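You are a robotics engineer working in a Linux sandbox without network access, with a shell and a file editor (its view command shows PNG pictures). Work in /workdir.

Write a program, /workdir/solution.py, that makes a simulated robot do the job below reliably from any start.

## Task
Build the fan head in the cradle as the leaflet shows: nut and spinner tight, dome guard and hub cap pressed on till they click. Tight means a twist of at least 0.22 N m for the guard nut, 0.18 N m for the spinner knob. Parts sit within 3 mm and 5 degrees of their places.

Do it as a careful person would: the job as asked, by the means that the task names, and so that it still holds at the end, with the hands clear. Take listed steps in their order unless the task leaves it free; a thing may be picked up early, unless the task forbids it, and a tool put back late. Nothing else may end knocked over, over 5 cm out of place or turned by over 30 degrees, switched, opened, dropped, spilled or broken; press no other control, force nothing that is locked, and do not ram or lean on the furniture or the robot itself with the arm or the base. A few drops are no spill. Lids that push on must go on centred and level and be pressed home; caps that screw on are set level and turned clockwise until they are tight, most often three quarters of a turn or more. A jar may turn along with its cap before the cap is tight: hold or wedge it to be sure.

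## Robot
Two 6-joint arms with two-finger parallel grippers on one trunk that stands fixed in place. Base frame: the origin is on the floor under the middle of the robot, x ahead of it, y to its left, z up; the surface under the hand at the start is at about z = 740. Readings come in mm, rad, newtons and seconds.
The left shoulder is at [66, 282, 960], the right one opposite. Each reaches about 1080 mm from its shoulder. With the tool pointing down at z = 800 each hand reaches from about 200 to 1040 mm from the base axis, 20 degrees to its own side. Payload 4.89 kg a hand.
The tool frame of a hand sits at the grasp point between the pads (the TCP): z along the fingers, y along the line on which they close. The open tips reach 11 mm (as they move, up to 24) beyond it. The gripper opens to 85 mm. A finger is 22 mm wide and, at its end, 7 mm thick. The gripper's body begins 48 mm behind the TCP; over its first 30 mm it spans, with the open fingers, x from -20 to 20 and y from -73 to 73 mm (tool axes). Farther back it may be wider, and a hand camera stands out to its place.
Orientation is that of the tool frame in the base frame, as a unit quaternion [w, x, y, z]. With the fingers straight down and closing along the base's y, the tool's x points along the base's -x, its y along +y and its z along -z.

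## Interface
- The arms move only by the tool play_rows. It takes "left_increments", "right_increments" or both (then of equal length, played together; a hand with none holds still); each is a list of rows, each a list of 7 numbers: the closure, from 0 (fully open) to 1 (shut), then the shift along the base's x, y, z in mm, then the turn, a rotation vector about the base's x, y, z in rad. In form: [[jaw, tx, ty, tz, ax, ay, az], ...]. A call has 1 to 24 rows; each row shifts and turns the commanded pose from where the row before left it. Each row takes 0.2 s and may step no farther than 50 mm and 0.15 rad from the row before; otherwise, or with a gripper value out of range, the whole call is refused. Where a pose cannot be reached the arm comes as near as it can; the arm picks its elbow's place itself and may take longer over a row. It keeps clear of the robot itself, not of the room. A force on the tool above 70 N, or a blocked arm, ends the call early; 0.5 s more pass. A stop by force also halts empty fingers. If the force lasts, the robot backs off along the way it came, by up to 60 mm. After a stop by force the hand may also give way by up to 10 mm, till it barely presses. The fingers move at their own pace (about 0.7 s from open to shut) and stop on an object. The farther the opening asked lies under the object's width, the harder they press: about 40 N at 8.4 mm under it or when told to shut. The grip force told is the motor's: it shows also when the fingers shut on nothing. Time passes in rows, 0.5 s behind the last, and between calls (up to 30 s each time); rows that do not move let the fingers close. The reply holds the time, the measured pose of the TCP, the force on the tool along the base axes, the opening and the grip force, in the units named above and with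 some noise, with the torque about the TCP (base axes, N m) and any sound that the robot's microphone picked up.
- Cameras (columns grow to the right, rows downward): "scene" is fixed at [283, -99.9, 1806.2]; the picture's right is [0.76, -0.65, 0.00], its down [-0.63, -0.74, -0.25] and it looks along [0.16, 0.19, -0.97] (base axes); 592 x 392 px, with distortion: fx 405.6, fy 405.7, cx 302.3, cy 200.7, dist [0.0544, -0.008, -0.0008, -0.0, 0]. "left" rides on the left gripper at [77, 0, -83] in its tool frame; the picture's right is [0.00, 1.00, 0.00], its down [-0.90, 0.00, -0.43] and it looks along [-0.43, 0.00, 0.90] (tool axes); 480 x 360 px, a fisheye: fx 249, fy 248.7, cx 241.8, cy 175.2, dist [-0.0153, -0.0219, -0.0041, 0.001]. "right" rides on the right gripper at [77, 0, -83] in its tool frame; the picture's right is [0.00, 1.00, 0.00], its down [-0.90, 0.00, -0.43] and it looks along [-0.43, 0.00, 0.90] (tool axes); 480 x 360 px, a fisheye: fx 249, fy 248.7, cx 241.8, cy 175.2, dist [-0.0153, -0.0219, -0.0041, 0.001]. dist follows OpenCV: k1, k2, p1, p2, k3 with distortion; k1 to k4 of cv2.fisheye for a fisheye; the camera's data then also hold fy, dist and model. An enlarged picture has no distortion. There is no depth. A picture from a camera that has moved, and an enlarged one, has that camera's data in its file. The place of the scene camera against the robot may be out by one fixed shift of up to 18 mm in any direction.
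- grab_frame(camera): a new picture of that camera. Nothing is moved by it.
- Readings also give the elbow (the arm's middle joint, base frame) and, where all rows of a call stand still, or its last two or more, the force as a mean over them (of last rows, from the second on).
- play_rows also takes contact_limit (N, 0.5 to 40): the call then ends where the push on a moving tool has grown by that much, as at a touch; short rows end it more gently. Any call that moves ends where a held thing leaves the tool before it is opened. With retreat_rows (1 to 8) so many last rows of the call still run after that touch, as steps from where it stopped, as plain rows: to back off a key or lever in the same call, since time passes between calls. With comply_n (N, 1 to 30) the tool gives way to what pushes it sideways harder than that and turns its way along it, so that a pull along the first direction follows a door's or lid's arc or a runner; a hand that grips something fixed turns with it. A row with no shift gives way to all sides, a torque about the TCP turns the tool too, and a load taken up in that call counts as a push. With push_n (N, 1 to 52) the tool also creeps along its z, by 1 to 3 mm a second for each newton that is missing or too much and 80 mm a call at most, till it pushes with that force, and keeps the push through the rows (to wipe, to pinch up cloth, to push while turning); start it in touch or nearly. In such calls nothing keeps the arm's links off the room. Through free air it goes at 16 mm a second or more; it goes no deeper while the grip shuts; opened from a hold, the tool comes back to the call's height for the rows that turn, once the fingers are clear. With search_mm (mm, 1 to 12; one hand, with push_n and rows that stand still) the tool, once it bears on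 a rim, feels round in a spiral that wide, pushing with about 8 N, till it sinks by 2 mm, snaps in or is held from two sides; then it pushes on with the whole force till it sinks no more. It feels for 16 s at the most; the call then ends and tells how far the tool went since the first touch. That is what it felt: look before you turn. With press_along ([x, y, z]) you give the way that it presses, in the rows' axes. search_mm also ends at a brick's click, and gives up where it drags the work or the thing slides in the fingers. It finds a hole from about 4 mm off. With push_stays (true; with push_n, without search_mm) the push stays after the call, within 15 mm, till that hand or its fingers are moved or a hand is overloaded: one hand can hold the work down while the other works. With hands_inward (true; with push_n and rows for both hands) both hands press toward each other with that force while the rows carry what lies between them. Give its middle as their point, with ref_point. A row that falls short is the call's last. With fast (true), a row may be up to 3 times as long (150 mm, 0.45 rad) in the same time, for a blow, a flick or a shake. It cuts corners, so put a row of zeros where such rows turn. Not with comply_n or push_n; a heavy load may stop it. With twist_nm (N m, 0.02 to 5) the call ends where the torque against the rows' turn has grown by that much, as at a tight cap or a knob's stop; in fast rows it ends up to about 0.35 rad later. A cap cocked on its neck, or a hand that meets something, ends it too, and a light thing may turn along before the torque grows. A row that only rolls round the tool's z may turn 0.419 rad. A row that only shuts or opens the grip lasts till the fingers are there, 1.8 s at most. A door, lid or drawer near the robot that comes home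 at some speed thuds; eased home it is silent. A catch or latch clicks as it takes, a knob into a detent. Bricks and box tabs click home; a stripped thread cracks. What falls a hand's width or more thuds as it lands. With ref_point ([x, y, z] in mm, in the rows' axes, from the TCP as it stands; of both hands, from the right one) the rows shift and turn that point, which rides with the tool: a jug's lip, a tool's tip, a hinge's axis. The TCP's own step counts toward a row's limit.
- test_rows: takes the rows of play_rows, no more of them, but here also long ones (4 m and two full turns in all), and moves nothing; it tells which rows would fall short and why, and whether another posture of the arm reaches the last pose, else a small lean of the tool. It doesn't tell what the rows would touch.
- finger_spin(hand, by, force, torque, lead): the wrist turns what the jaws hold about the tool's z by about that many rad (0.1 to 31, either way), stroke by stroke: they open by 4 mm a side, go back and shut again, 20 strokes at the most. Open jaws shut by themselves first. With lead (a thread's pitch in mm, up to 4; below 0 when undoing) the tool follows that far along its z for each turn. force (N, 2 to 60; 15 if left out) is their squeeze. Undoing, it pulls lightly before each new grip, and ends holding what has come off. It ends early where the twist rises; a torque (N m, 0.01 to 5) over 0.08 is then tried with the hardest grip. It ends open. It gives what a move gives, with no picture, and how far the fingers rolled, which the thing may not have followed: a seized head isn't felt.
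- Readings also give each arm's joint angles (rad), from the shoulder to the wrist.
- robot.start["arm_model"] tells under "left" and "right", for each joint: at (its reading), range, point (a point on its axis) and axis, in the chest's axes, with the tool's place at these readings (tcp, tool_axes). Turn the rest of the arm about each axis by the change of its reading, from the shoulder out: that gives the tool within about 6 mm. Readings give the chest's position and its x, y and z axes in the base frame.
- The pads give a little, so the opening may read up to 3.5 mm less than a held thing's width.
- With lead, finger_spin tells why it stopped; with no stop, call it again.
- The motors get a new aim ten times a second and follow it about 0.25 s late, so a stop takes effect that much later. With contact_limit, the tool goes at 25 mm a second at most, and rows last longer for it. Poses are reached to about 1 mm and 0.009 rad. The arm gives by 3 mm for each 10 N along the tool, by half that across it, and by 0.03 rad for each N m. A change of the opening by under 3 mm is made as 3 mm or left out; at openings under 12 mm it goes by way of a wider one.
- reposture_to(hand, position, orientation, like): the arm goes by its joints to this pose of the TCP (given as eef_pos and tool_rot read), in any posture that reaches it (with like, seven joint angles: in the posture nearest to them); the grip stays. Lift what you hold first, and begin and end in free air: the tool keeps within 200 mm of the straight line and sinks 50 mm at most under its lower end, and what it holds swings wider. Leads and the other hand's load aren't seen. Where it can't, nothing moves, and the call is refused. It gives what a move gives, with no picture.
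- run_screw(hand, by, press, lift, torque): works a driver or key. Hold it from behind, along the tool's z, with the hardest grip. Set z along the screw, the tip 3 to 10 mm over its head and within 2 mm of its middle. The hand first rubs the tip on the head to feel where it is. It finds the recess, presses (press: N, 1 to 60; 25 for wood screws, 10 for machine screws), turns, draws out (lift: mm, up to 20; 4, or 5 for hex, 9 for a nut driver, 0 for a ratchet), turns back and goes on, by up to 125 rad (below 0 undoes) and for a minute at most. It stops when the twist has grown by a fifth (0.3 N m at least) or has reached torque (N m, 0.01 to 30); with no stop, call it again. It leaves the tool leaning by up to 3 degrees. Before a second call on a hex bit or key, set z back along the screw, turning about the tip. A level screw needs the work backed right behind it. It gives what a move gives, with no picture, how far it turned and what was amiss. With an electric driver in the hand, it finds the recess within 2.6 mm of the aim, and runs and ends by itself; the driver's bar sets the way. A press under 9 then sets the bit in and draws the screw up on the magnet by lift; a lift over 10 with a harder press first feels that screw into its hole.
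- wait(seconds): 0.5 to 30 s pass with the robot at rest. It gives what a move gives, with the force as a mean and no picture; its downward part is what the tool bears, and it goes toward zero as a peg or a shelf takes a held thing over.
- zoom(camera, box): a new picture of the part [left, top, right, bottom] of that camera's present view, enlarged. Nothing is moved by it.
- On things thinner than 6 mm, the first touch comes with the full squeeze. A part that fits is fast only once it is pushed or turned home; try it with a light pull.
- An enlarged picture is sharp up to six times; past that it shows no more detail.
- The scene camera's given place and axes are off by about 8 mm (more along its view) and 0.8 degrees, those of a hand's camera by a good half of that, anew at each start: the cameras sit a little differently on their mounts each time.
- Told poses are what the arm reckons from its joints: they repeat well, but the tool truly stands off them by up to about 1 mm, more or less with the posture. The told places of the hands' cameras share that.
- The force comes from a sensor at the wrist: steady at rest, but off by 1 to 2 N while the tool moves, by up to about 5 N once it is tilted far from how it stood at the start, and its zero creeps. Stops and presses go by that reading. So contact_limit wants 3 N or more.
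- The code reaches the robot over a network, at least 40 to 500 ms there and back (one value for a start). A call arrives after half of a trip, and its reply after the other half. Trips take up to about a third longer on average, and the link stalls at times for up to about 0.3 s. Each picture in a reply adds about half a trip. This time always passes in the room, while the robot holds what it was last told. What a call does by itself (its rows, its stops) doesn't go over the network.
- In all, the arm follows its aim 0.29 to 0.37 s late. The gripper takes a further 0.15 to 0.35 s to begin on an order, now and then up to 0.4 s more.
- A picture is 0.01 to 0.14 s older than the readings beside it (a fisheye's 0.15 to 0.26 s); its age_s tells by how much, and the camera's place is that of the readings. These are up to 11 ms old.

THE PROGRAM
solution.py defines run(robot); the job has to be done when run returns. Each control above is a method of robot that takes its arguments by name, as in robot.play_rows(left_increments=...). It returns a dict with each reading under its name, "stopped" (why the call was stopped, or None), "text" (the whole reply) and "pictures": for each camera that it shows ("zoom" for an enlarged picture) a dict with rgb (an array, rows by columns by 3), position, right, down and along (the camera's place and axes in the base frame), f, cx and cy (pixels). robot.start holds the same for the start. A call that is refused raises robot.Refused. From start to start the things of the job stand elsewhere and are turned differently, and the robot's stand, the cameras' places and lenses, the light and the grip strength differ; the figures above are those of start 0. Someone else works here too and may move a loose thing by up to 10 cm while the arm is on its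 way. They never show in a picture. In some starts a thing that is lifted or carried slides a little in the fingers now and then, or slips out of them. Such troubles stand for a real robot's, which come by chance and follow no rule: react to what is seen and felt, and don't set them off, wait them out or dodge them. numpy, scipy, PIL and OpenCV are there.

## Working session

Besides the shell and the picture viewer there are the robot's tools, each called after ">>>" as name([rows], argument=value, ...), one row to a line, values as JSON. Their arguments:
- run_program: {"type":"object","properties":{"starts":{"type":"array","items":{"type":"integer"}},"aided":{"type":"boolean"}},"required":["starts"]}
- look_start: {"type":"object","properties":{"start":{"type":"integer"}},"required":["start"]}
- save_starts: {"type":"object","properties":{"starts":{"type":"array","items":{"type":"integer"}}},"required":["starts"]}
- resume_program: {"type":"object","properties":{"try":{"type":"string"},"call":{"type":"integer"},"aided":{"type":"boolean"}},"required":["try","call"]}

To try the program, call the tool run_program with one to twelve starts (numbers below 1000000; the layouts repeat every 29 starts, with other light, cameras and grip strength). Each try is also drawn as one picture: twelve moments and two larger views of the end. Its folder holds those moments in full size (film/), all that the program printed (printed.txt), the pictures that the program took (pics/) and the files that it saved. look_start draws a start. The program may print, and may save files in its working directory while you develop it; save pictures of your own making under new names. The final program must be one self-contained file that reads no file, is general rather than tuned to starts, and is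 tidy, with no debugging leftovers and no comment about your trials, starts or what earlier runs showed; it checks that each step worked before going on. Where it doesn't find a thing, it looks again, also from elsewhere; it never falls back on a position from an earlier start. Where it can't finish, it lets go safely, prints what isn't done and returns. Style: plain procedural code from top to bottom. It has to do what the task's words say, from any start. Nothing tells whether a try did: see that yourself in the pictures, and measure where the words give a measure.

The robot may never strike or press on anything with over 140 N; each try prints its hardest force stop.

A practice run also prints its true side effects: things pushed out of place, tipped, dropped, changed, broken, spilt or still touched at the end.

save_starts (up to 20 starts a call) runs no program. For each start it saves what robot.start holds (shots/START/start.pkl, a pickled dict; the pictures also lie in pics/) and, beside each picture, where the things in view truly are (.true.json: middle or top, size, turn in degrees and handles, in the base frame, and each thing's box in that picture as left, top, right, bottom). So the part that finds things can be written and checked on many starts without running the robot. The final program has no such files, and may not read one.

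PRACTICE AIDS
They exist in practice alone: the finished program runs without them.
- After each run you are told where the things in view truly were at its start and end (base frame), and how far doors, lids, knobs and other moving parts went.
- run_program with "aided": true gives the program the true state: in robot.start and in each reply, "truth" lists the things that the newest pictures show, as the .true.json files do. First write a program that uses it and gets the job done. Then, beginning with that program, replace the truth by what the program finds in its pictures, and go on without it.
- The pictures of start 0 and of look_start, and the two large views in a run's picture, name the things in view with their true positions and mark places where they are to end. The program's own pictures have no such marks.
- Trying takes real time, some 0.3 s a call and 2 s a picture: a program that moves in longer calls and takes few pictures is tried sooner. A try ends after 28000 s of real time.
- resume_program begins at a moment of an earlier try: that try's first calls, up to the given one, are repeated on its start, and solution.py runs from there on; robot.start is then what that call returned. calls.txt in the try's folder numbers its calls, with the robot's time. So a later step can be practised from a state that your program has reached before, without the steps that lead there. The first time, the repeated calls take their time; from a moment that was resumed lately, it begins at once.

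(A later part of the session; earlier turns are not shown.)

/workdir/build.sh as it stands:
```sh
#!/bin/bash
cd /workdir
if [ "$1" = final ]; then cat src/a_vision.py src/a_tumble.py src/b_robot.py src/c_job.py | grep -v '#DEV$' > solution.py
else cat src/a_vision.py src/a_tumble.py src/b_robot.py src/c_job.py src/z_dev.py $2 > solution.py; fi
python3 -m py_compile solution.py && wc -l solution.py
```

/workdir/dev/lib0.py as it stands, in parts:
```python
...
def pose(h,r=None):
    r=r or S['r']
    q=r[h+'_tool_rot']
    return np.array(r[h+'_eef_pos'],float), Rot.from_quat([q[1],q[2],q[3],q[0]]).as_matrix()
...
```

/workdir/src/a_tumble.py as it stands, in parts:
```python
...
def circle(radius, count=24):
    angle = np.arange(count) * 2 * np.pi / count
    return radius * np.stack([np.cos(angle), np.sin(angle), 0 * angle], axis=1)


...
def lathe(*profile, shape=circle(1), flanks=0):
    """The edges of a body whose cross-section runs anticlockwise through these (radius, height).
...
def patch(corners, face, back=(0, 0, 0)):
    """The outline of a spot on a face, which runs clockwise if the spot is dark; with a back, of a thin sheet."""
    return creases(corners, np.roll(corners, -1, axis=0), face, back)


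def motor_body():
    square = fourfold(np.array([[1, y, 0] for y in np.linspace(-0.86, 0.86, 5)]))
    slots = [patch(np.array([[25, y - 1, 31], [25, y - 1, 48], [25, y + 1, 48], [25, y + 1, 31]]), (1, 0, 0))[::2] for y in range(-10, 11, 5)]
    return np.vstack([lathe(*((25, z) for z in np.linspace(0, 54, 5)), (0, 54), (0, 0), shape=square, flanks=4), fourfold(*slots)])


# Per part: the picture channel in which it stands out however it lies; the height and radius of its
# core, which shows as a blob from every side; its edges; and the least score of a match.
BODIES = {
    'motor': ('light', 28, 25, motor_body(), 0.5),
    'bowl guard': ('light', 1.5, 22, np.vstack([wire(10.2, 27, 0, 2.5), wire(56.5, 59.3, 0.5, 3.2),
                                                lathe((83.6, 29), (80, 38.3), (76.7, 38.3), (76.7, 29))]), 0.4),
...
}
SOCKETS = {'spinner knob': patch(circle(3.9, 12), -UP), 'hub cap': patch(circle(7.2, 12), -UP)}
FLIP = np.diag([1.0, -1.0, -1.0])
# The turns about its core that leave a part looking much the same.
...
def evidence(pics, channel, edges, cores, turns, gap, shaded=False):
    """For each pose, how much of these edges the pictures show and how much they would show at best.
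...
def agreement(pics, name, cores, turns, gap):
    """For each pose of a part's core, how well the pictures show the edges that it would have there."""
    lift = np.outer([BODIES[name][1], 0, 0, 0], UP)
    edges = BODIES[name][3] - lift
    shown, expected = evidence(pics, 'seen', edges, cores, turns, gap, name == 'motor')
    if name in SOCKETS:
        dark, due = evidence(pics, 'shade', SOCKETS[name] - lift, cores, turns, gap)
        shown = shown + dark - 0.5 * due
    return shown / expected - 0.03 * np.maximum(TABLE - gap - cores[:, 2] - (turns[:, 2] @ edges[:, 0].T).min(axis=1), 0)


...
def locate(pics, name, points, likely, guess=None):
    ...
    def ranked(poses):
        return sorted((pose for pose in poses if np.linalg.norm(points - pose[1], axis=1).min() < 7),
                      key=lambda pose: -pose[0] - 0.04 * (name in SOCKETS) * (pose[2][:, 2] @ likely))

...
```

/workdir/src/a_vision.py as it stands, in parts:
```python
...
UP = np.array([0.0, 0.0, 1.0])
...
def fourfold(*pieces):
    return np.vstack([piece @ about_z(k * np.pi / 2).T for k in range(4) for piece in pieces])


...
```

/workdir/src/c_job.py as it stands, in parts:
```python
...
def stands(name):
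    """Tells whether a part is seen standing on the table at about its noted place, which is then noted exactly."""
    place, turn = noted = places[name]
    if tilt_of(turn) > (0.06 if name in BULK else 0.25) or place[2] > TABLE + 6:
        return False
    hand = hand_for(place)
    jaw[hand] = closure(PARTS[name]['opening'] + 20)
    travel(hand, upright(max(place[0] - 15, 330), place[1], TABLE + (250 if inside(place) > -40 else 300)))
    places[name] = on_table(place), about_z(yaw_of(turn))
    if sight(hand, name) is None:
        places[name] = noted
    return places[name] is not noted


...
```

```bash
cd /workdir && sed -n 370,710p src/c_job.py
```

```text
            tool, (place, turn) = measured(hand), places.pop(name)
            watch(hand, name)  #DEV
            return hand, (place - tool[:3]) @ orientation(tool), orientation(tool).T @ turn
        grip(hand, part['opening'])
    note('MISSED', name, ready, measured(hand) - pose, width(hand))  #DEV
    avoided.append(pose)
    withdraw(hand)


def pick(name):
    """Takes a part off the table with an upright hand; gives the hand, and the part's place and turn in the tool's frame."""
    avoided = []
    for _ in range(8):
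        if len(avoided) > 1 or not stands(name):
            stand_up(name)
        held = take(name, True, avoided)
        if held and abs(lean_of(held[2])) < 0.1:
            return held
        if held:
            set_down(name, *held)
            avoided = []
    raise RuntimeError(f'the {name} could not be picked up')


def in_hand(hand, name, offset, turn):
    """Measures anew where a held part sits in the tool's frame."""
    part, tool = PARTS[name], measured(hand)
    axes = orientation(tool)
    place, turned = tool[:3] + axes @ offset, axes @ turn
    pic = look(hand, place + min(part['height'], 50) / 2 * UP, part['radius'] * 1.1 + 18)
    place, turned = fit_held(pic, 'held motor' if name == 'motor' else name, place, turned)
    note('in hand', name, 'was', offset, 'now', (place - tool[:3]) @ axes,  #DEV
         'tilt', np.degrees(turned[:2, 2]), 'yaw', np.degrees(yaw_of(turned)), 'at', place)  #DEV
    return (place - tool[:3]) @ axes, axes.T @ turned


def fit_held(pic, name, place, turn):
    """The pose of a held part: about where it was, unless it clearly slid between the pads."""
    (channel, has_yaw, outline), axes = LOOKS[name], pic['tool'][1]
    outline = outline[in_view(pic, place + showing(pic, outline, place, turn) @ turn.T)]
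    shifts = np.vstack([grid(8, 0.5, axes.T[[0, 2]]) + y * axes[:, 1] for y in (-1, 0, 1)])
    scores = match(pic, channel, outline, place + shifts, turn, 0.8) - 0.01 * np.linalg.norm(shifts, axis=1)
    kept = refine([pic], name, place, turn, [0.7, 1, 0.7, 0.015, 0.015, 0.03 * has_yaw], axes)
    slid = refine([pic], name, place + shifts[scores.argmax()], turn, [6, 1, 8, 0.02, 0.05, 0.03 * has_yaw], axes)
    note('   shares', kept[2], slid[2], (kept[0] - place) @ axes, (slid[0] - place) @ axes)  #DEV
    if slid[2] > max(kept[2] + 0.12, 0.45):
        return slid[:2]
    return kept[:2] if kept[2] > 0.3 else (place, turn)


def pose_for(name, offset, turn, place, yaw):
    """The tool's pose, at about that yaw, that stands a held part upright at a place."""
    part_yaw = yaw_of(about_z(yaw) @ DOWN @ turn)
    if name == 'motor':
        part_yaw += (yaw_of(places['cradle'][1]) - part_yaw + np.pi / 4) % (np.pi / 2) - np.pi / 4
    axes = about_z(part_yaw) @ turn.T
    return pose_of(place - axes @ offset, axes, yaw)


def held_at(hand, offset):
    tool = measured(hand)
    return tool[:3] + orientation(tool) @ offset


def let_go(hand):
    """Opens a hand that is shut; if it holds something, only after lowering that till it stands."""
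    if jaw[hand] == 1:
        aim[hand] = measured(hand)
        if width(hand) > 1.2:
            lower(hand, np.array([*aim[hand][:2], TABLE + 20, *aim[hand][3:]]))
        grip(hand, width(hand) + 20)


def still_held(hand, name, offset):
    """Tells whether a part is still in the fingers; if not, notes that it is to be looked for from there."""
    if holding(hand):
        return True
    note('SLIPPED', name, held_at(hand, offset))  #DEV
    watch(None, None)  #DEV
    places[name] = on_table(held_at(hand, offset)) + 50 * UP, np.eye(3)
    let_go(hand)
    return False


def carry(hand, name, offset, turn, goal):
    """Carries a held part, clear of all on the way, till the tool is at a pose; tells whether it is still held."""
    radius, centre, things = PARTS[name]['radius'], places['cradle'][0], obstacles(name, done)
    tool, start = aim[hand], held_at(hand, offset + BODIES[name][1] * turn[:, 2])
    poses, room = [tool + [0, 0, 12, 0, 0, 0]], PARTS['bowl guard']['radius'] + radius + 11
    if 'bowl guard' in done and start[2] < TABLE + 60 and apart(start, centre) < room:
        poses.append(poses[0] + [*(start - centre)[:2] * (room / apart(start, centre) - 1), 0, 0, 0, 0])
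    way = np.linspace(poses[-1], goal, 30)
    feet = np.array([pose[:3] + orientation(pose) @ offset for pose in way])
    dip = max(pose[2] - min(foot[2] + lowest(name, orientation(pose) @ turn), hand_points(pose, width(hand))[:, 2].min()) for pose, foot in zip(way, feet))
    slant = max(np.hypot(*tool[3:5]), np.hypot(*goal[3:5]))
    tops = [top for *at, _, outer, _, top in things if apart(feet[:, :2], at).min() < outer + radius + (100 if top > 60 else 20) + 150 * slant]
    height = max(goal[2], poses[0][2], TABLE + max(tops, default=0) + 15 + dip)
    for pose in (poses if len(poses) > 1 else []) + [np.array([*pose[:2], height, *pose[3:]]) for pose in (poses[-1], goal)]:
        arrived = move(hand, pose) or (holding(hand) and move(hand, pose, step=10))
        if not still_held(hand, name, offset):
            return False
        if not arrived:
            raise RuntimeError(f'the {name} could not be carried')
    if height > goal[2] + 1:
        lower(hand, goal, 10)
    return still_held(hand, name, offset)


def roomy(name, place):
    """Whether an upright hand could still take a part from a place when its turn comes."""
    built = list(PARTS)[:list(PARTS).index(name)]
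    return any(room > 11.9 and abs(pose[5]) < 1.8 for room, pose in grasps(name, place, np.eye(3), built))


def free_spots(name, near):
    """A few roomy places for a part on the stretch of table where the parts stood at first, the best first."""
    centre, radius = places['cradle'][0], PARTS[name]['radius']
    spots = centre + grid(400, 10)
    spots = spots[(apart(spots, centre) > max(170, 100 + radius)) & (spots[:, 0] > 320)]
    room = np.min([apart(spots, place) - r for place, r in taken(name)], axis=0) - radius
    merit = 10 * np.minimum(room, 35) + 20 * np.minimum(inside(spots) - radius, 5) - apart(spots, near) - 1e5 * (room < 8)
    spots = spots[np.argsort(-merit)]
    for _ in range(4):
        spot = next((spot for spot in spots[:100] if roomy(name, spot)), spots[0])
        yield spot
        spots = spots[apart(spots, spot) > 60]


def lean_of(turn):
    """How far the hand leans against the axis of a held part with this turn in the tool's frame."""
    return np.arctan2(turn[0, 2], -turn[2, 2])


def release_pose(hand, name, offset, turn, spot, heading):
    """The pose in which the hand rests a held part on a spot, as upright as it can turn it and
    with its yaw near a heading; None if there is no room."""
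    things, lean, options = obstacles(name, done) * [1, 1, 1, 1, 0, 1], lean_of(turn), []
    for kept in np.linspace(np.clip(lean, -STEEPEST, STEEPEST), 0, int(abs(lean) / 0.15) + 1):
        for yaw in np.radians(np.arange(-170, 171, 10)):
            axes = about_z(yaw) @ rot([0, kept, 0]) @ DOWN
            pose = pose_of(spot - axes @ offset - lowest(name, axes @ turn) * UP, axes, 0.0)
            pose[2] += max(0, TABLE + 2 - hand_points(pose, hold[hand]['width'])[:12, 2].min())
            room = min(clearance(backed(pose, back), hold[hand]['opening'], things) for back in (0, 50, 100))
            options.append((min(room, 20) + 100 * abs(kept) - 2 * abs(yaw - heading) - abs(yaw - aim[hand][5]), room, pose))
    return first_in_reach(hand, [option[1:] for option in sorted(options, key=lambda option: -option[0])], 6)


def set_down(name, hand, offset, turn, heading=0.0):
    """Puts a held part on a free spot of the table and notes how it was left."""
    for spot in free_spots(name, held_at(hand, offset)):
        pose = release_pose(hand, name, offset, turn, spot, heading)
        note('set down', name, 'lean', lean_of(turn), 'at', pose)  #DEV
        if pose is None:
            continue
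        if not carry(hand, name, offset, turn, pose + [0, 0, 20, 0, 0, 0]):
            return
        lower(hand, pose - [0, 0, 8, 0, 0, 0], 1.5)
        if not still_held(hand, name, offset):
            return
        if measured(hand)[2] < pose[2] + 14:
            places[name] = on_table(held_at(hand, offset)), orientation(measured(hand)) @ turn
            watch(None, None)  #DEV
            grip(hand, hold[hand]['opening'])
            withdraw(hand)
            return
    raise RuntimeError(f'there is no room to put the {name} down')


def stand_up(name):
    """Finds a part that has moved or fallen and, unless it stands on the table, stands it there."""
    avoided = []
    for heading in (0, 1.6, -1.6) * 4:
        found = find_again(name)
        place = places[name][0] - places['cradle'][0]
        if name == 'spinner knob' and 'impeller' in done and (not found or (np.hypot(*place[:2]) < 80 and 55 < place[2] < 90)):
            return clear_bowl(name)
        if not found:
            return survey([name])
        if stands(name):
            return
        held = take(name, False, avoided)
        if held:
            set_down(name, *held, heading)
            avoided = []
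    raise RuntimeError(f'the {name} could not be stood up')


def clear_bowl(name):
    """Lifts the impeller off to get at a part that lies under its blades, and puts it back."""
    done.remove('impeller')
    places['impeller'] = places['cradle'][0] + PARTS['impeller']['home'] * UP, np.eye(3)
    held = take('impeller', False, [])
    if not held:
        raise RuntimeError('the impeller could not be taken off')
    set_down('impeller', *held)
    stand_up(name)
    install('impeller')


def make_room():
    """Moves aside the parts that no hand could reach once the guards overhang the cradle."""
    for name in list(PARTS)[2:]:
        for _ in range(3):
            if roomy(name, places[name][0]):
                break
            note('moving', name, 'from', places[name][0])  #DEV
            set_down(name, *pick(name))
            if not stands(name):
                stand_up(name)


# ---------------------------------------------------------------- building

def seat(hand, name, offset, turn):
    """Lowers a held part onto the fan head till it rests where it should, trying round the axis if it
    catches. Tells whether it 'rests', 'sinks' past that, 'catches' or has 'slipped' from the fingers."""
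    rests = PARTS[name]['rests']
    top = max([32] + [PARTS[other]['home'] + PARTS[other]['height'] for other in done])
    if not carry(hand, name, offset, turn, pose_for(name, offset, turn, axis[hand] + (top + 20) * UP, 0.0)):
        return 'slipped'
    hops = [(0, 0)] * 2 + [r * np.array([np.cos(a), np.sin(a)]) for r, n in ((1.3, 5), (2.8, 8)) for a in np.arange(n) * 2 * np.pi / n]
    for k, hop in enumerate(hops):
        target = axis[hand] + [*hop, 0]
        if k % 5 < 2:
            offset, turn = in_hand(hand, name, offset, turn)
        move(hand, pose_for(name, offset, turn, target + (top + 7) * UP, 0.0))
        lower(hand, pose_for(name, offset, turn, target + (rests - (6 if name == 'guard nut' else 3)) * UP, 0.0), 1.3)
        for _ in range(3):
            if name != 'bowl guard' and holding(hand) and rests + 1.5 < held_at(hand, offset)[2] - TABLE < top - 0.5:
                note('seat push from', held_at(hand, offset) - axis[hand])  #DEV
                push(hand, 12, comply_n=2)
        if not still_held(hand, name, offset):
            return 'slipped'
        foot = held_at(hand, offset)[2] - TABLE
        note('seat', name, hop, 'foot', round(foot, 1), 'of', rests, 'at', held_at(hand, offset) - axis[hand], 'F', reading[hand + '_ft_force'])  #DEV
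        sunk = name == 'guard nut' and foot < rests - 2.5
        if foot < rests + 2.5 and not sunk:
            return 'rests'
        move(hand, aim[hand] + [0, 0, top + 14 - foot, 0, 0, 0], step=10)
        if sunk and k % 5 == 1:
            return 'sinks'
    return 'catches'


def tighten(hand, name):
    """Screws a part down till the twist is reached."""
    part, (pitch, twist) = PARTS[name], THREADS[name]
    for _ in range(6):
        move(hand, upright(*axis[hand][:2], TABLE + part['home'] + 5 + finger_reach(part['width'])))
        call('finger_spin', hand=hand, by=5 * np.pi, force=15, torque=twist, lead=pitch)
        aim[hand], jaw[hand] = measured(hand), closure(width(hand))
        note('spin', reading['text'][reading['text'].find('fingers rolled'):].replace('\n', '; '), aim[hand])  #DEV
        if 'torque asked for' in reading['text']:
            return True
    return False


def press(hand, name):
    """Presses a part with the finger tips on its top till it has clicked."""
    top = TABLE + PARTS[name]['rests'] + SNAPS[name] + finger_reach(18)
    rise(hand, top + 14)
    grip(hand, 18)
    move(hand, upright(*axis[hand][:2], top + 5))
    lower(hand, upright(*axis[hand][:2], top - 4), 0.5)
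    for force in (20, 32, 44, 52):
        push(hand, force)
        note('press', force, reading.get('heard'), aim[hand], reading[hand + '_ft_force'])  #DEV
        if 'snap' in ''.join(sounds):
            return True
    return False


def inspect(hand, name):
    """Checks in a picture, if need be from several sides, that a part sits level and home on the axis."""
    part, place = PARTS[name], axis[hand] + PARTS[name]['home'] * UP
    height = TABLE + 45 + max(PARTS[other]['home'] + PARTS[other]['height'] for other in done + [name])
    rise(hand, height)
    grip(hand, 85)
    for heading in (0, 0.9, -0.9):
        move(hand, upright(*axis[hand][:2], height, heading))
        pic = look(hand, place + min(part['height'], 50) / 2 * UP, part['radius'] + 20)
        yaw = candidates(pic, name, place + grid(2, 2), 1)[0][2]
        seen, turn, share, _ = refine([pic], name, place, about_z(yaw), [1, 1, 3, 0.03, 0.03, 0.05 * LOOKS[name][1]])
        note('inspect', name, seen - place, np.degrees(turn[:2, 2]), share)  #DEV
        if share > 0.45 and apart(seen, place) < 2.5 and abs(seen - place)[2] < 2.8 and np.hypot(*turn[:2, 2]) < 0.07:
            return True
    return False


def install(name):
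    """Puts a part on the fan head and makes it fast. One that slips or catches is taken anew from the
    table; a nut that sinks past its thread is upside down and is turned over."""
    for _ in range(6):
        hand, offset, turn = pick(name)
        sounds.clear()
        outcome = seat(hand, name, offset, turn)
        if outcome == 'rests':
            break
        if outcome != 'slipped':
            set_down(name, hand, offset, turn)
        if outcome == 'sinks':
            places[name] = places[name][0], places[name][1] @ FLIP
        stand_up(name)
    else:
        raise RuntimeError(f'the {name} would not go on')
    watch(None, None)  #DEV
    grip(hand, PARTS[name]['width'] + 12)
    if name in THREADS and not tighten(hand, name):
        raise RuntimeError(f'the {name} did not get tight')
    if name in SNAPS and not press(hand, name):
        raise RuntimeError(f'the {name} did not click')
    if not inspect(hand, name):
        raise RuntimeError(f'the {name} is not seen in its place')
    done.append(name)


def run(the_robot):
    global robot
    robot = the_robot
    reading.update(robot.start)
    for hand in PARK:
        aim[hand], jaw[hand], mount[hand] = measured(hand), 0.0, np.zeros(6)
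    try:
        place = find_cradle()
        for hand in ('left', 'right'):
            calibrate(hand, place)
        survey(list(PARTS))
        stood.extend(taken(None))
        make_room()
        for name in PARTS:
            install(name)
    except (RuntimeError, robot.Refused) as trouble:
        print(f'Stopped: {trouble}. Not done: ' + ', '.join(name for name in PARTS if name not in done))
        note('STOPPED', trouble)  #DEV
    for hand in PARK:
        let_go(hand)
        rise(hand, PARK[hand][2])
```

```bash
cd /workdir && cat src/z_dev.py dev/x_drop.py dev/v22.py dev/v24.py dev/lg.sh dev/ld.sh
```

```text
# ---- development only
import pickle, time
np.set_printoptions(precision=2, suppress=True, linewidth=200)
_log = open('log.txt', 'w', buffering=1)
_n = [0]
_names = {'motor': 'fan motor', 'impeller': 'fan impeller'}
_truth = {}


def note(*words):
    print(f"[{reading.get('t', 0):6.1f}]", *[round(float(w), 2) if isinstance(w, (float, np.floating)) else w for w in words], file=_log)
    if words[0] in ('sight', 'in hand', 'inspect') and _truth:
        t = _truth.get(_names.get(words[1], words[1]))
        print('            TRUE', t and (t['centre'][:2], t['foot_top_z'], 'tilt', t['tilt'], 'yaw', t['yaw']), file=_log)


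def log(control, arguments):
    known = ('t:', 'left_', 'right_', 'chest', 'left joints', 'right joints', 'fingers rolled', 'strokes', 'stopped: the twist')
    extra = [l[:200] for l in reading['text'].split('\n') if l and not l.startswith(known) and 'changed by as much' not in l]
    if extra:
        note('   !', control, extra)
    now = {t['name']: t for t in reading.get('truth') or []}
    for k, t in now.items():
        if 'tilt' not in t or 'centre' not in t:
            continue
        state = np.array([*t['centre'], t['tilt']], float)
        held = _held[1] and k == _names.get(_held[1], _held[1])
        if held:
            tool = measured(_held[0])
            rel = np.array([*((state[:3] - tool[:3]) @ orientation(tool)), state[3], (t['yaw'] - np.degrees(tool[5]) + 180) % 360 - 180])
            if _held[2] is None or abs(rel - _held[2]).max() > 2.1:
                note('   HELD', k, rel, 'tool', tool, 'w', width(_held[0]))
                _held[2] = rel
        elif k in _last and abs(state - _last[k]).max() > 2.1:
            note('   MOVED', k, _last[k], '->', state, t['foot_top_z'])
        _last[k] = state


_held = [None, None, None]
_last = {}


def watch(hand, name):
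    _held[:] = [hand, name, None]


def keep(hand, shot, pic):
    import sys
    f = sys._getframe(2)
    _n[0] += 1
    if f.f_code.co_name == 'views':
        f = f.f_back
    name = f.f_locals.get('name', '')
    pickle.dump(dict(shot, hand=hand, tool=pic['tool'], mount=mount[hand], name=name, t=reading['t'], truth=dict(_truth),
                     axis=axis.get(hand), places=dict(places), done=list(done), state={k: f.f_locals[k] for k in ('offset', 'turn', 'place', 'before', 'height', 'around', 'core', 'margin') if k in f.f_locals}),
                open(f"p{_n[0]:03d}_{f.f_code.co_name}_{name.split(' ')[0]}.pkl", 'wb'))


_run = run


def run(the_robot):
    zoom = the_robot.zoom

    class Proxy:
        def __getattr__(self, k):
            return getattr(the_robot, k)

        def zoom(self, **k):
            r = zoom(**k)
            _truth.clear()
            _truth.update({t['name']: t for t in r.get('truth') or []})
            return r
    _run(Proxy())
    note('END', done, time.process_time())


# ---- drop harness: opens the fingers somewhere on the level part of a carry
import sys
_move, _locate, _drops = move, locate, {}
_dice = [None]
DROPS = {name: 1 for name in PARTS}


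def move(hand, pose, step=40.0, **options):
    f = sys._getframe(1)
    if f.f_code.co_name == 'carry' and f.f_back.f_code.co_name == 'seat' and apart(pose[:3], aim[hand][:3]) > 70 and pose[2] - aim[hand][2] < 8 and aim[hand][2] > TABLE + 90:
        name = f.f_locals['name']
        if _dice[0] is None:
            _dice[0] = np.random.default_rng(int(abs(robot.start['pictures']['scene']['position'][0]) * 1000))
        if _drops.get(name, 0) < DROPS.get(name, 0):
            _drops[name] = _drops.get(name, 0) + 1
            change = pose - aim[hand]
            count = int(max(np.linalg.norm(change[:3]) / step, np.linalg.norm(change[3:]) / 0.13)) + 1
            rows = rows_along(hand, list(np.linspace(aim[hand], pose, count + 1)) + [pose] * 2)
            k = max(0, count - 1 - int(_dice[0].integers(0, 5)))
            for row in rows[k:]:
                row[0] = closure(PARTS[name]['width'] + 25)
            for first in range(0, len(rows), 24):
                call('play_rows', **{hand + '_increments': rows[first:first + 24]})
            jaw[hand] = rows[-1][0]
            call('wait', seconds=1)
            aim[hand] = measured(hand)
            note('DROPPED', name, 'row', k, 'of', count)
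            return False
    return _move(hand, pose, step, **options)


def locate(pics, name, points, likely, guess=None):
    found = _locate(pics, name, points, likely, guess)
    t = _truth.get(_names.get(name, name))
    def off(f):
        tilt = np.degrees(tilt_of(f[2]))
        return (np.linalg.norm(f[1] + f[2][:, 2] * (PARTS[name]['height'] / 2 - BODIES[name][1]) - t['centre']),
                min(tilt, 180 - tilt) - min(t['tilt'], 180 - t['tilt']) if name == 'guard nut' else tilt - t['tilt'])
    note('locate', name, 'close' if guess is not None else 'wide', f'p{_n[0]}', [(round(float(f[0]), 2), *(np.round(off(f)).astype(int).tolist() if t else [f[1].round().tolist()])) for f in found[:3]],
         'true', t and (np.round(t['centre'] - places['cradle'][0]).astype(int).tolist(), t['tilt']))
    return found
exec(open('/workdir/dev/tools.py').read())
import time, re
from multiprocessing import Pool
def note(*w): pass
def cases(pattern):
    out=[]
    for d in sorted(sum((glob.glob(f'/workdir/runs/{p}') for p in pattern.split(',')),[])):
        for m in re.finditer(r'locate (.+) (wide|close) p(\d+) .*true (.*)',open(d+'/log.txt').read()):
            if m[4]!='None' and int(re.findall(r'-?\d+',m[4])[2])<200: out.append((d,m[1],m[2],int(m[3])))
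    return out
def stood_of(d):
    for f in sorted(glob.glob(d+'/p[0-9]*_sight*')):
        pl=pickle.load(open(f,'rb'))['places']
        return [(v[0],PARTS[k]['radius'] if k in PARTS else 41) for k,v in pl.items()]
def get(case):
    d,name,kind,n=case
    pics=[load(glob.glob(f'{d}/p{k:03d}_*')[0]) for k in range(n-3,n+1)]
    t=pics[-1]['d']['truth'][NAMES.get(name,name)]
    st=pics[0]['d']
    places.clear(); places.update(st['places']); done[:]=st['done']
    stood[:]=stood_of(d)
    return pics,t,st['state']
def off(name,f,t):
    tl=np.degrees(tilt_of(f[2]))
    e=tl-t['tilt'] if name!='guard nut' else min(tl,180-tl)-min(t['tilt'],180-t['tilt'])
    return np.linalg.norm(f[1]+f[2][:,2]*(PARTS[name]['height']/2-BODIES[name][1])-t['centre']), e
def one(case):
    d,name,kind,n=case
    pics,t,st=get(case)
    t0=time.time()
    f=locate(pics,name,resting_points(name,st['around'],st.get('margin',70)),places.get(name,(0,np.eye(3)))[1][:,2]) if kind=='wide' else locate(pics,name,resting_points(name,st['around'],st.get('margin',70)),places.get(name,(0,np.eye(3)))[1][:,2],(st['core'],st['turn']))
    f=f or [(0,np.zeros(3),np.eye(3))]
    return case,[(round(float(x[0]),2),*np.round(off(name,x,t)).astype(int).tolist()) for x in f[:4]],t['tilt'],time.time()-t0,np.round(t['centre']-places['cradle'][0]).astype(int).tolist()
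if __name__=='__main__':
    cv2.setNumThreads(1)
    cs=[c for c in cases(sys.argv[1]) if c[2]==sys.argv[2] and re.search(sys.argv[3],c[1])]
    with Pool(2) as p: res=p.map(one,cs,1)
    good={}
    for c,f,tilt,dt,at in res:
        ok=f[0][1]<(12 if c[2]=='wide' else 4) and (abs(f[0][2])<10 or (c[2]=='wide' and c[1] not in BULK))
        good.setdefault(c[1],[]).append((ok,f[0][0],max([x[0] for x in f if x[1]>30],default=0),f[0][1],abs(f[0][2]),dt))
        if not ok: print(os.path.basename(c[0]),*c[1:],f,at,tilt)
    for k,v in good.items():
        v=np.array(v); g=v[v[:,0]>0]
        print(k,f'{len(g)}/{len(v)}','score min/med',len(g) and (g[:,1].min(),np.median(g[:,1])),'false max',v[:,2].max(),'err mean',g[:,3:5].mean(0),'s',v[:,5].mean().round(1))
src=open('/workdir/dev/v22.py').read().split("if __name__")[0]; exec(src)
ims=[]
for a in sys.argv[1:]:
    run,n,*k=a.split(':')
    c=[c for c in cases(run) if c[3]==int(n)][0]
    pics,t,st=get(c); name=c[1]
    f=locate(pics,name,resting_points(name,st['around'],st.get('margin',70)),places.get(name,(0,np.eye(3)))[1][:,2]) if c[2]=='wide' else locate(pics,name,resting_points(name,st['around'],st.get('margin',70)),places.get(name,(0,np.eye(3)))[1][:,2],(st['core'],st['turn']))
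    for j in (k[0] if k else '3'):
        pic=pics[int(j)]
        im=canvas(pic,1,gain=200/np.percentile(pic['d']['rgb'],97))
        for s,core,turn in f[:2]: draw_body(im,pic,name,core-BODIES[name][1]*turn[:,2],turn)
        dots(im,project(pic,np.array([t['centre']])),(255,255,0),1,2)
        ims.append(im)
save(ims,'m1',3)
#!/bin/bash
# short log: lg.sh run_dir [pattern to drop]
sed 's/np.float[0-9]*//g' /workdir/runs/$1/log.txt | awk '/ sight /{s=$0; getline t; if (t !~ /TRUE/) print t; next} {print}' | grep -v "identify\|${2:-zzzz}" | sed 's/  */ /g' | cut -c1-170
#!/bin/bash
# drop log
for d in "$@"; do echo "== $d"; sed 's/np.float[0-9]*//g' /workdir/runs/$d/log.txt | grep "DROPPED\|locate\|MISSED\|set down\|STOPPED\|grasp .*[1-9].* \]\?room\|force on\|blocked\|END\|SLIPPED" | awk '/DROPPED/{print; getline; next} {print}' | grep -v "grasp .* -\?0\. *-\?0\. .*room" | sed 's/  */ /g; s/\(\.[0-9][0-9]\)[0-9]*/\1/g; s/\([0-9][0-9][0-9]\)\.[0-9]*/\1/g; s/locate //; s/guard //; s/ knob//; s/, /,/g' | cut -c1-130; done
```

```bash
cd /workdir && cat dev/tools.py && export OMP_NUM_THREADS=1 && time python3 dev/v22.py '035_*,036_*' close motor; python3 dev/v24.py 036_start5:46:0123 035_start5:35:13
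```

```text
import sys, glob, pickle, os
import numpy as np, cv2
np.set_printoptions(precision=2, suppress=True, linewidth=200)
exec(open('/workdir/src/a_vision.py').read())
exec(open('/workdir/src/a_tumble.py').read())
exec(open('/workdir/src/b_robot.py').read())
exec(open('/workdir/src/c_job.py').read())
def note(*w): print(*w)
NAMES={'motor': 'fan motor', 'impeller': 'fan impeller'}
def load(path, mount=None):
    d=pickle.load(open(path,'rb'))
    pic=dict(prepare(d, d['mount'] if mount is None else mount), tool=d['tool'])
    pic['d']=d; pic['path']=path
    return pic
def files(run, pat='*'):
    return sorted(glob.glob(f'/workdir/runs/{run}/p[0-9]*_{pat}*.pkl'))
def truth_of(pic, name):
    t=pic['d']['truth'].get(NAMES.get(name,name))
    if t is None: return None
    return np.array([*t['centre'][:2], t['foot_top_z'][0]]), np.radians(t['yaw']), t['tilt']
def canvas(pic, k=2, gain=None):
    im=np.asarray(pic['d']['rgb'],np.float32)
    im=np.clip(im*(gain or 220/np.percentile(im,99.5)),0,255).astype(np.uint8)
    return cv2.resize(im,None,fx=k,fy=k,interpolation=cv2.INTER_CUBIC)
def dots(im, px, col, k=2, r=1):
    for p in px:
        if np.isfinite(p).all() and abs(p).max()<5000:
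            cv2.circle(im,(int(((p[0]+.5)*k-.5)*16),int(((p[1]+.5)*k-.5)*16)),int(r*16),col,-1,cv2.LINE_AA,4)
def draw(im,pic,name,place,turn,k=2,window=1.5,edges=True):
    pts=place+showing(pic,LOOKS[name][2],place,turn)@turn.T
    v=in_view(pic,pts)
    dots(im,project(pic,pts[v]),(0,255,0),k,1.3); dots(im,project(pic,pts[~v]),(0,120,255),k,1)
    if edges: dots(im,trace(pic,name,place,turn,window)[1],(255,0,0),k,1)
    return im
def save(ims,name,cols=2):
    h=max(i.shape[0] for i in ims); w=max(i.shape[1] for i in ims)
    rows=(len(ims)+cols-1)//cols
    out=np.zeros((rows*h,cols*w,3),np.uint8)
    for n,i in enumerate(ims): out[n//cols*h:n//cols*h+i.shape[0], n%cols*w:n%cols*w+i.shape[1]]=i
    cv2.imwrite(f'/workdir/dev/{name}.png',out[...,::-1])
def draw_body(im,pic,name,place,turn,k=1):
    b=BODIES[name][3]@turn.T; p=b[:,0]+place; v=p-pic['eye']
    s=((b[:,2]*v).sum(1)<0).astype(int)-((b[:,3]*v).sum(1)<0)
    for a,e in zip(project(pic,(p-b[:,1]/2)[s!=0]),project(pic,(p+b[:,1]/2)[s!=0])):
        cv2.line(im,tuple(int(((x+.5)*k-.5)*16) for x in a),tuple(int(((x+.5)*k-.5)*16) for x in e),(0,255,0),1,cv2.LINE_AA,4)
    return im
def report(name,found,pics):
    s,place,turn=found
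    t=next((p['d']['truth'][NAMES.get(name,name)] for p in pics if NAMES.get(name,name) in p['d']['truth']),None)
    mid=place+turn[:,2]*PARTS[name]['height']/2
    return f"{name} score {s:.2f} mid {mid.round(1)} tilt {np.degrees(np.arccos(turn[2,2])):.0f} | true {t and t['centre']} {t and t['tilt']}"
035_start5 motor close 35 [(0.64, 26, 27)] [25, -1, 59] 58
036_start5 motor close 46 [(0.64, 38, -48)] [24, -1, 59] 59
036_start5 motor close 54 [(0.66, 63, 110)] [23, -1, 58] 60
motor 20/23 score min/med (np.float64(0.66), np.float64(0.85)) false max 0.66 err mean [1.4 0.7] s 2.4
real	0m29.053s
user	0m55.540s
sys	0m0.804s
```

View /workdir/dev/m1.png

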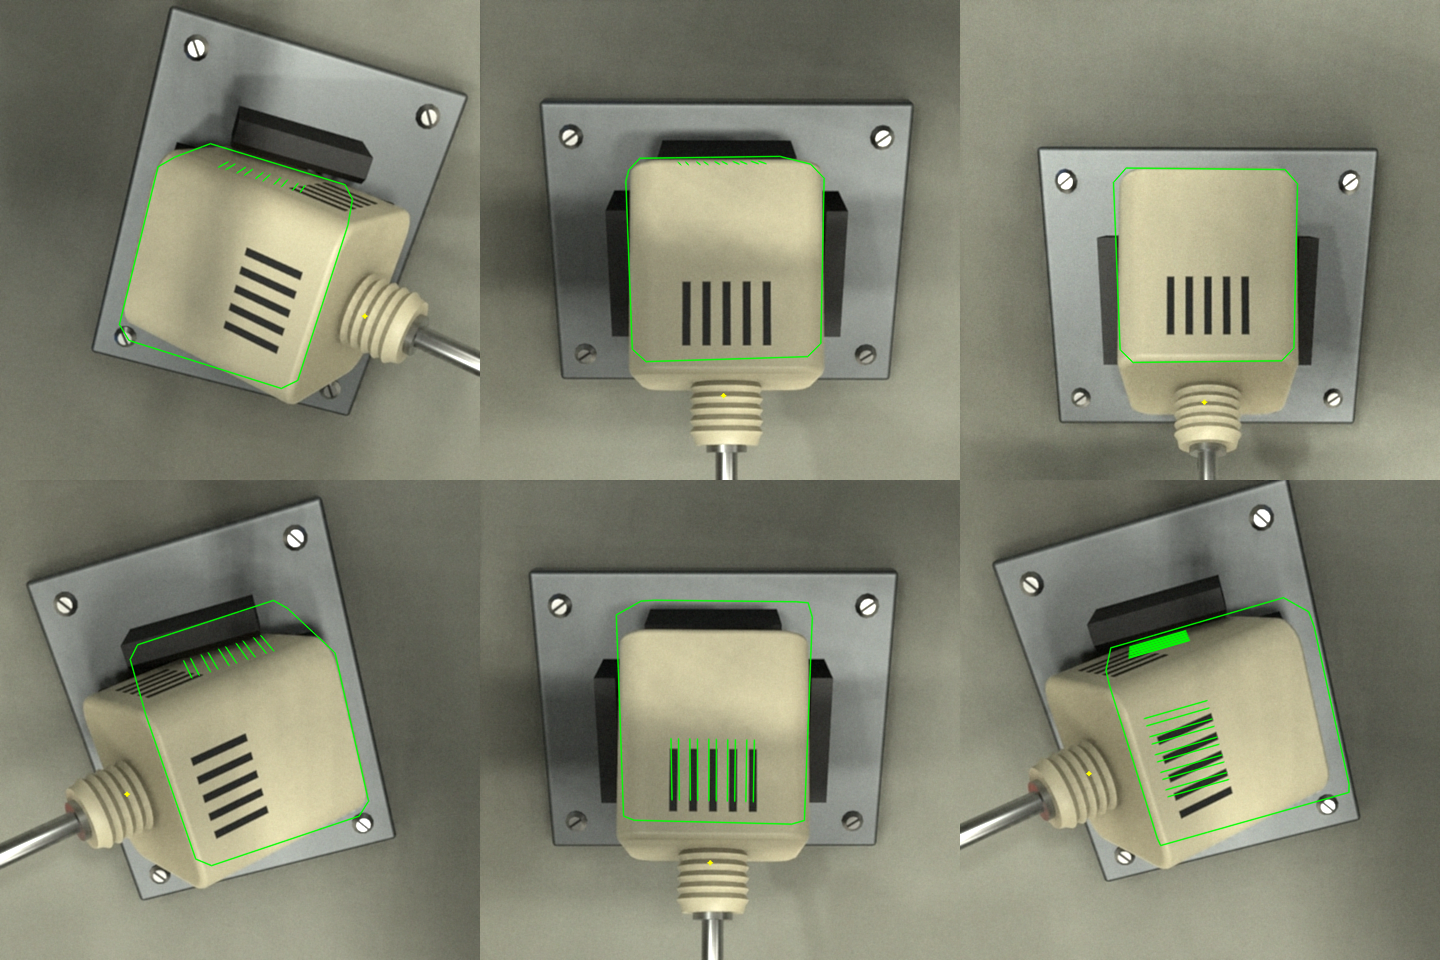

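```bash
cd /workdir && cp -r src dev/src_v4 && python3 - <<'E'
p='src/a_tumble.py'; s=open(p).read()
old=s[s.index("def motor_body():"):s.index("# Per part: the picture channel in which it stands out however")]
new='''def motor_body():
    square = fourfold(np.array([[1, y, 0] for y in np.linspace(-0.86, 0.86, 5)]))
    return np.vstack([lathe(*((25, z) for z in np.linspace(0, 54, 5)), (0, 54), (0, 0), shape=square, flanks=4),
                      lathe((9.5, 56), (9.5, 63), (9.5, 70), (0, 72), (0, 56), flanks=2)[24:]])


def slot(y):
    return patch(np.array([[25, y - 1, 31], [25, y - 1, 48], [25, y + 1, 48], [25, y + 1, 31]]), (1, 0, 0))[::2]


'''
s=s.replace(old,new)
s=s.replace("""SOCKETS = {'spinner knob': patch(circle(3.9, 12), -UP), 'hub cap': patch(circle(7.2, 12), -UP)}
""","""# The dark marks that tell a part's faces apart: their channel, the coarsest look that shows them, their edges.
MARKS = {'motor': ('seen', 1.1, fourfold(*map(slot, range(-10, 11, 5)))),
         'spinner knob': ('shade', 4, patch(circle(3.9, 12), -UP)), 'hub cap': ('shade', 4, patch(circle(7.2, 12), -UP))}
SOCKETS = ['spinner knob', 'hub cap']
""")
s=s.replace("""    if name in SOCKETS:
        dark, due = evidence(pics, 'shade', SOCKETS[name] - lift, cores, turns, gap)
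        shown = shown + dark - 0.5 * due
""","""    if name in MARKS and gap < MARKS[name][1]:
        dark, due = evidence(pics, MARKS[name][0], MARKS[name][2] - lift, cores, turns, gap)
        shown = shown + (dark - 0.5 * due) * (0.3 if name == 'motor' else 1)
""")
open(p,'w').write(s)
E
export OMP_NUM_THREADS=1; time python3 dev/v22.py '03[2-6]_*' close motor; time python3 dev/v22.py '03[2-6]_*' wide motor; ls runs | tail -40 | tr '\n' ' '
```

```text
034_start0 motor close 39 [(0.0, 999, 0)] [-102, 537, 57] 0
035_start1 motor close 35 [(0.57, 63, 179)] [21, 4, 89] 0
motor 31/33 score min/med (np.float64(0.55), np.float64(0.61)) false max 0.57 err mean [1.52 0.94] s 3.8
034_start0 motor wide 35 [(0.35, 215, 164), (0.31, 187, 167), (0.28, 209, 150)] [-102, 537, 57] 0
034_start0 motor wide 45 [(0.71, 4, -10)] [0, -27, 63] 52
035_start1 motor wide 31 [(0.78, 62, 174)] [21, 4, 89] 0
motor 30/33 score min/med (np.float64(0.56), np.float64(0.7)) false max 0.78 err mean [1.8 1.5] s 7.4
029_start15 029_start16 029_start2 029_start4 029_start5 029_start9 030_start13 030_start15 030_start17 030_start19 030_start23 030_start24 030_start25 030_start26 030_start27 030_start28 031_start18 031_start20 031_start21 031_start22 031_start28 031_start4 032_start4 033_start4 034_start0 034_start1 034_start3 034_start6 035_start0 035_start1 035_start2 035_start3 035_start4 035_start5 036_start0 036_start1 036_start4 036_start5 036_start7 036_start8 
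real	1m3.450s
user	2m4.118s
sys	0m1.370s

real	2m7.033s
user	4m4.825s
sys	0m1.145s
```

```bash
cd /workdir && python3 - <<'E'
p='src/a_tumble.py'; s=open(p).read()
s=s.replace("""    return np.vstack([lathe(*((25, z) for z in np.linspace(0, 54, 5)), (0, 54), (0, 0), shape=square, flanks=4),
                      lathe((9.5, 56), (9.5, 63), (9.5, 70), (0, 72), (0, 56), flanks=2)[24:]])
""","""    return lathe(*((25, z) for z in np.linspace(0, 54, 5)), (0, 54), (0, 0), shape=square, flanks=4)
""")
s=s.replace("""        return sorted((pose for pose in poses if np.linalg.norm(points - pose[1], axis=1).min() < 7),""",
"""        return sorted((pose for pose in poses if np.linalg.norm(points - pose[1], axis=1).min() < 7 and (name != 'motor' or pose[2][2, 2] > -0.7)),""")
s=s.replace("(0.3 if name == 'motor' else 1)","(0.5 if name == 'motor' else 1)")
open(p,'w').write(s)
E
export OMP_NUM_THREADS=1; time python3 dev/v22.py '03[2-6]_*' close motor; time python3 dev/v22.py '03[2-6]_*' wide motor
```

```text
034_start0 motor close 39 [(0.0, 999, 0)] [-102, 537, 57] 0
036_start5 motor close 46 [(0.64, 38, -49)] [24, -1, 59] 59
036_start5 motor close 54 [(0.67, 7, 16)] [23, -1, 58] 60
motor 30/33 score min/med (np.float64(0.69), np.float64(0.89)) false max 0.64 err mean [1.33 0.5 ] s 2.3
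034_start0 motor wide 35 [(0.31, 182, 22)] [-102, 537, 57] 0
motor 32/33 score min/med (np.float64(0.77), np.float64(0.95)) false max 0.62 err mean [1.56 2.09] s 4.9
real	0m39.300s
user	1m16.308s
sys	0m1.433s

real	1m23.669s
user	2m40.777s
sys	0m1.002s
```

```bash
cd /workdir && export OMP_NUM_THREADS=1; time python3 dev/v22.py '035_*,036_*' wide 'spinner|cap'; time python3 dev/v22.py '03[2-6]_*' close 'spinner|cap|dome|bowl'
```

```text
036_start0 hub cap wide 184 [(0.58, 232, 101), (0.54, 178, 87)] [-177, 79, 6] 0
036_start0 hub cap wide 196 [(0.45, 221, 99), (0.38, 255, 93)] [-177, 79, 6] 0
036_start1 spinner knob wide 130 [(0.02, 70, 31), (0.01, 236, 17), (0.01, 318, 23), (0.01, 87, 39)] [0, -1, 124] 0
036_start1 spinner knob wide 134 [(0.04, 69, 45), (0.04, 84, 54), (0.02, 133, 25)] [0, -1, 124] 0
036_start1 spinner knob wide 158 [(0.02, 69, 45), (0.01, 203, 3), (0.01, 92, 37), (0.01, 91, 36)] [0, -1, 124] 0
036_start1 spinner knob wide 162 [(0.02, 355, 16), (0.03, 71, 47), (0.03, 84, 54), (0.02, 134, 29)] [0, -1, 124] 0
036_start1 spinner knob wide 190 [(0.02, 494, 23), (0.03, 220, 44), (0.01, 236, 22), (0.02, 497, 63)] [-59, 160, 36] 0
036_start1 spinner knob wide 198 [(0.04, 178, 59), (0.03, 153, 56), (0.03, 182, 54)] [-59, 160, 36] 0
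036_start1 spinner knob wide 202 [(0.02, 184, 28), (0.02, 152, 37), (0.01, 220, 22), (0.02, 162, 56)] [-59, 160, 36] 0
036_start1 spinner knob wide 206 [(0.02, 187, 10), (0.02, 207, 21), (0.03, 173, 64), (0.02, 182, 64)] [-59, 160, 36] 0
036_start1 spinner knob wide 218 [(0.02, 219, 45), (0.0, 470, 7), (0.02, 496, 63), (0.02, 497, 63)] [-59, 160, 36] 0
036_start1 spinner knob wide 226 [(0.04, 180, 62), (0.04, 150, 56), (0.03, 192, 51)] [-59, 160, 36] 0
036_start1 spinner knob wide 230 [(0.02, 184, 18), (0.02, 184, 31), (0.01, 216, 21), (0.02, 195, 73)] [-59, 160, 36] 0
036_start1 spinner knob wide 234 [(0.03, 206, 57), (0.02, 204, 64), (0.03, 174, 82), (0.04, 436, 96)] [-59, 160, 36] 0
spinner knob 39/51 score min/med (np.float64(0.53), np.float64(0.96)) false max 0.05 err mean [2.1  9.79] s 5.4
hub cap 24/26 score min/med (np.float64(0.78), np.float64(0.97)) false max 0.71 err mean [ 2.25 11.62] s 4.8
034_start0 bowl guard close 79 [(0.87, 4, 1)] [-58, 219, 19] 0
034_start6 spinner knob close 194 [(0.54, 3, -126)] [14, 56, 79] 149
035_start0 dome guard close 151 [(0.86, 5, 1), (0.45, 20, 178)] [49, -180, 29] 0
035_start2 dome guard close 187 [(0.83, 5, 1), (0.45, 21, 179)] [48, 179, 29] 0
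035_start2 hub cap close 202 [(0.8, 4, 24)] [-15, -29, 145] 22
035_start3 bowl guard close 47 [(0.9, 4, 1)] [-10, 132, 19] 0
035_start4 hub cap close 43 [(0.44, 157, 40)] [-22, -165, 15] 36
035_start4 hub cap close 47 [(0.44, 182, 45)] [-22, -165, 15] 36
035_start4 hub cap close 51 [(0.4, 184, 41)] [-22, -165, 15] 36
035_start4 hub cap close 59 [(0.43, 148, 15)] [-22, -165, 15] 36
035_start4 hub cap close 63 [(0.36, 179, 53)] [-22, -165, 15] 36
035_start4 hub cap close 67 [(0.42, 152, 40)] [-22, -165, 15] 36
035_start4 hub cap close 75 [(0.44, 156, 40)] [-22, -165, 15] 36
035_start4 hub cap close 79 [(0.44, 181, 43)] [-22, -165, 15] 36
035_start4 hub cap close 83 [(0.4, 152, 38)] [-22, -165, 15] 36
035_start4 hub cap close 91 [(0.44, 156, 39)] [-22, -165, 15] 36
035_start4 hub cap close 95 [(0.43, 183, 35)] [-22, -165, 15] 36
035_start4 hub cap close 99 [(0.41, 153, 38)] [-22, -165, 15] 36
035_start4 hub cap close 107 [(0.45, 158, 46)] [-22, -165, 15] 36
035_start4 hub cap close 111 [(0.37, 180, 51)] [-22, -165, 15] 36
035_start4 hub cap close 115 [(0.42, 153, 40)] [-22, -165, 15] 36
035_start4 hub cap close 123 [(0.43, 154, 16)] [-22, -165, 15] 36
035_start4 hub cap close 127 [(0.44, 189, 30)] [-22, -165, 15] 36
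035_start4 hub cap close 131 [(0.44, 198, 38)] [-22, -165, 15] 36
035_start4 hub cap close 139 [(0.41, 201, 15)] [-22, -165, 15] 36
035_start4 hub cap close 143 [(0.4, 193, -29)] [-22, -165, 15] 36
035_start4 hub cap close 147 [(0.44, 157, 45)] [-22, -165, 15] 36
035_start4 hub cap close 155 [(0.42, 150, 23)] [-22, -165, 15] 36
035_start4 hub cap close 159 [(0.41, 202, 14)] [-22, -165, 15] 36
035_start4 hub cap close 163 [(0.43, 188, 30)] [-22, -165, 15] 36
035_start4 hub cap close 171 [(0.44, 126, 24)] [-22, -165, 15] 36
035_start4 hub cap close 175 [(0.42, 188, 19)] [-22, -165, 15] 36
035_start4 hub cap close 183 [(0.43, 126, 25)] [-22, -165, 15] 36
035_start4 hub cap close 187 [(0.44, 192, 24)] [-22, -165, 15] 36
035_start5 bowl guard close 74 [(0.85, 4, 0)] [-59, 240, 19] 0
035_start5 spinner knob close 156 [(1.06, 3, -10)] [-112, -129, 8] 180
035_start5 spinner knob close 188 [(1.06, 3, -11)] [-110, -128, 8] 180
035_start5 spinner knob close 204 [(1.06, 3, -11)] [-111, -128, 8] 180
036_start0 bowl guard close 54 [(0.86, 4, 1)] [46, 284, 19] 0
036_start0 bowl guard close 72 [(0.87, 4, 2)] [-61, 219, 19] 0
036_start0 dome guard close 148 [(0.87, 6, 1), (0.46, 22, 178)] [50, -182, 29] 0
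036_start0 hub cap close 162 [(0.97, 3, 11)] [-165, 135, 6] 0
036_start0 hub cap close 172 [(0.0, 810, 0)] [-177, 79, 6] 0
036_start0 hub cap close 176 [(0.43, 196, 65)] [-177, 79, 6] 0
036_start0 hub cap close 180 [(0.38, 233, 77), (0.33, 244, 68)] [-177, 79, 6] 0
036_start0 hub cap close 188 [(0.0, 810, 0)] [-177, 79, 6] 0
036_start0 hub cap close 192 [(0.0, 810, 0)] [-177, 79, 6] 0
036_start0 hub cap close 200 [(0.0, 810, 0)] [-177, 79, 6] 0
036_start0 hub cap close 208 [(0.98, 3, 11)] [-177, 79, 6] 0
036_start4 spinner knob close 127 [(0.86, 7, -171)] [-29, -94, 8] 180
036_start4 dome guard close 182 [(0.4, 50, -138)] [97, -212, 29] 159
036_start7 bowl guard close 66 [(0.87, 4, 1)] [45, 107, 23] 4
036_start7 bowl guard close 74 [(0.85, 4, 2)] [-79, 251, 19] 0
036_start7 bowl guard close 93 [(0.84, 4, 1)] [-80, 251, 19] 0
036_start7 dome guard close 178 [(0.8, 5, 0), (0.44, 22, 178)] [9, -191, 29] 0
036_start8 dome guard close 185 [(0.42, 51, -137)] [60, -224, 29] 159
bowl guard 21/29 score min/med (np.float64(0.57), np.float64(0.89)) false max 0.0 err mean [2.52 1.1 ] s 2.7
spinner knob 20/25 score min/med (np.float64(0.88), np.float64(0.97)) false max 0.0 err mean [1.6  2.95] s 1.9
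dome guard 5/11 score min/med (np.float64(0.56), np.float64(0.64)) false max 0.42 err mean [2.6 1.4] s 2.8
hub cap 10/47 score min/med (np.float64(0.93), np.float64(1.0950000000000002)) false max 0.45 err mean [1.2 2.5] s 1.5
real	3m24.815s
user	6m26.847s
sys	0m15.412s

real	1m57.248s
user	3m40.824s
sys	0m9.304s
```

```bash
cd /workdir && sed -i 's/or place\[2\] > TABLE + 6:/or place[2] > TABLE + (8 if name in BULK else 6):/' src/c_job.py && ./build.sh dev dev/x_drop.py
```

```text
1373 solution.py
```

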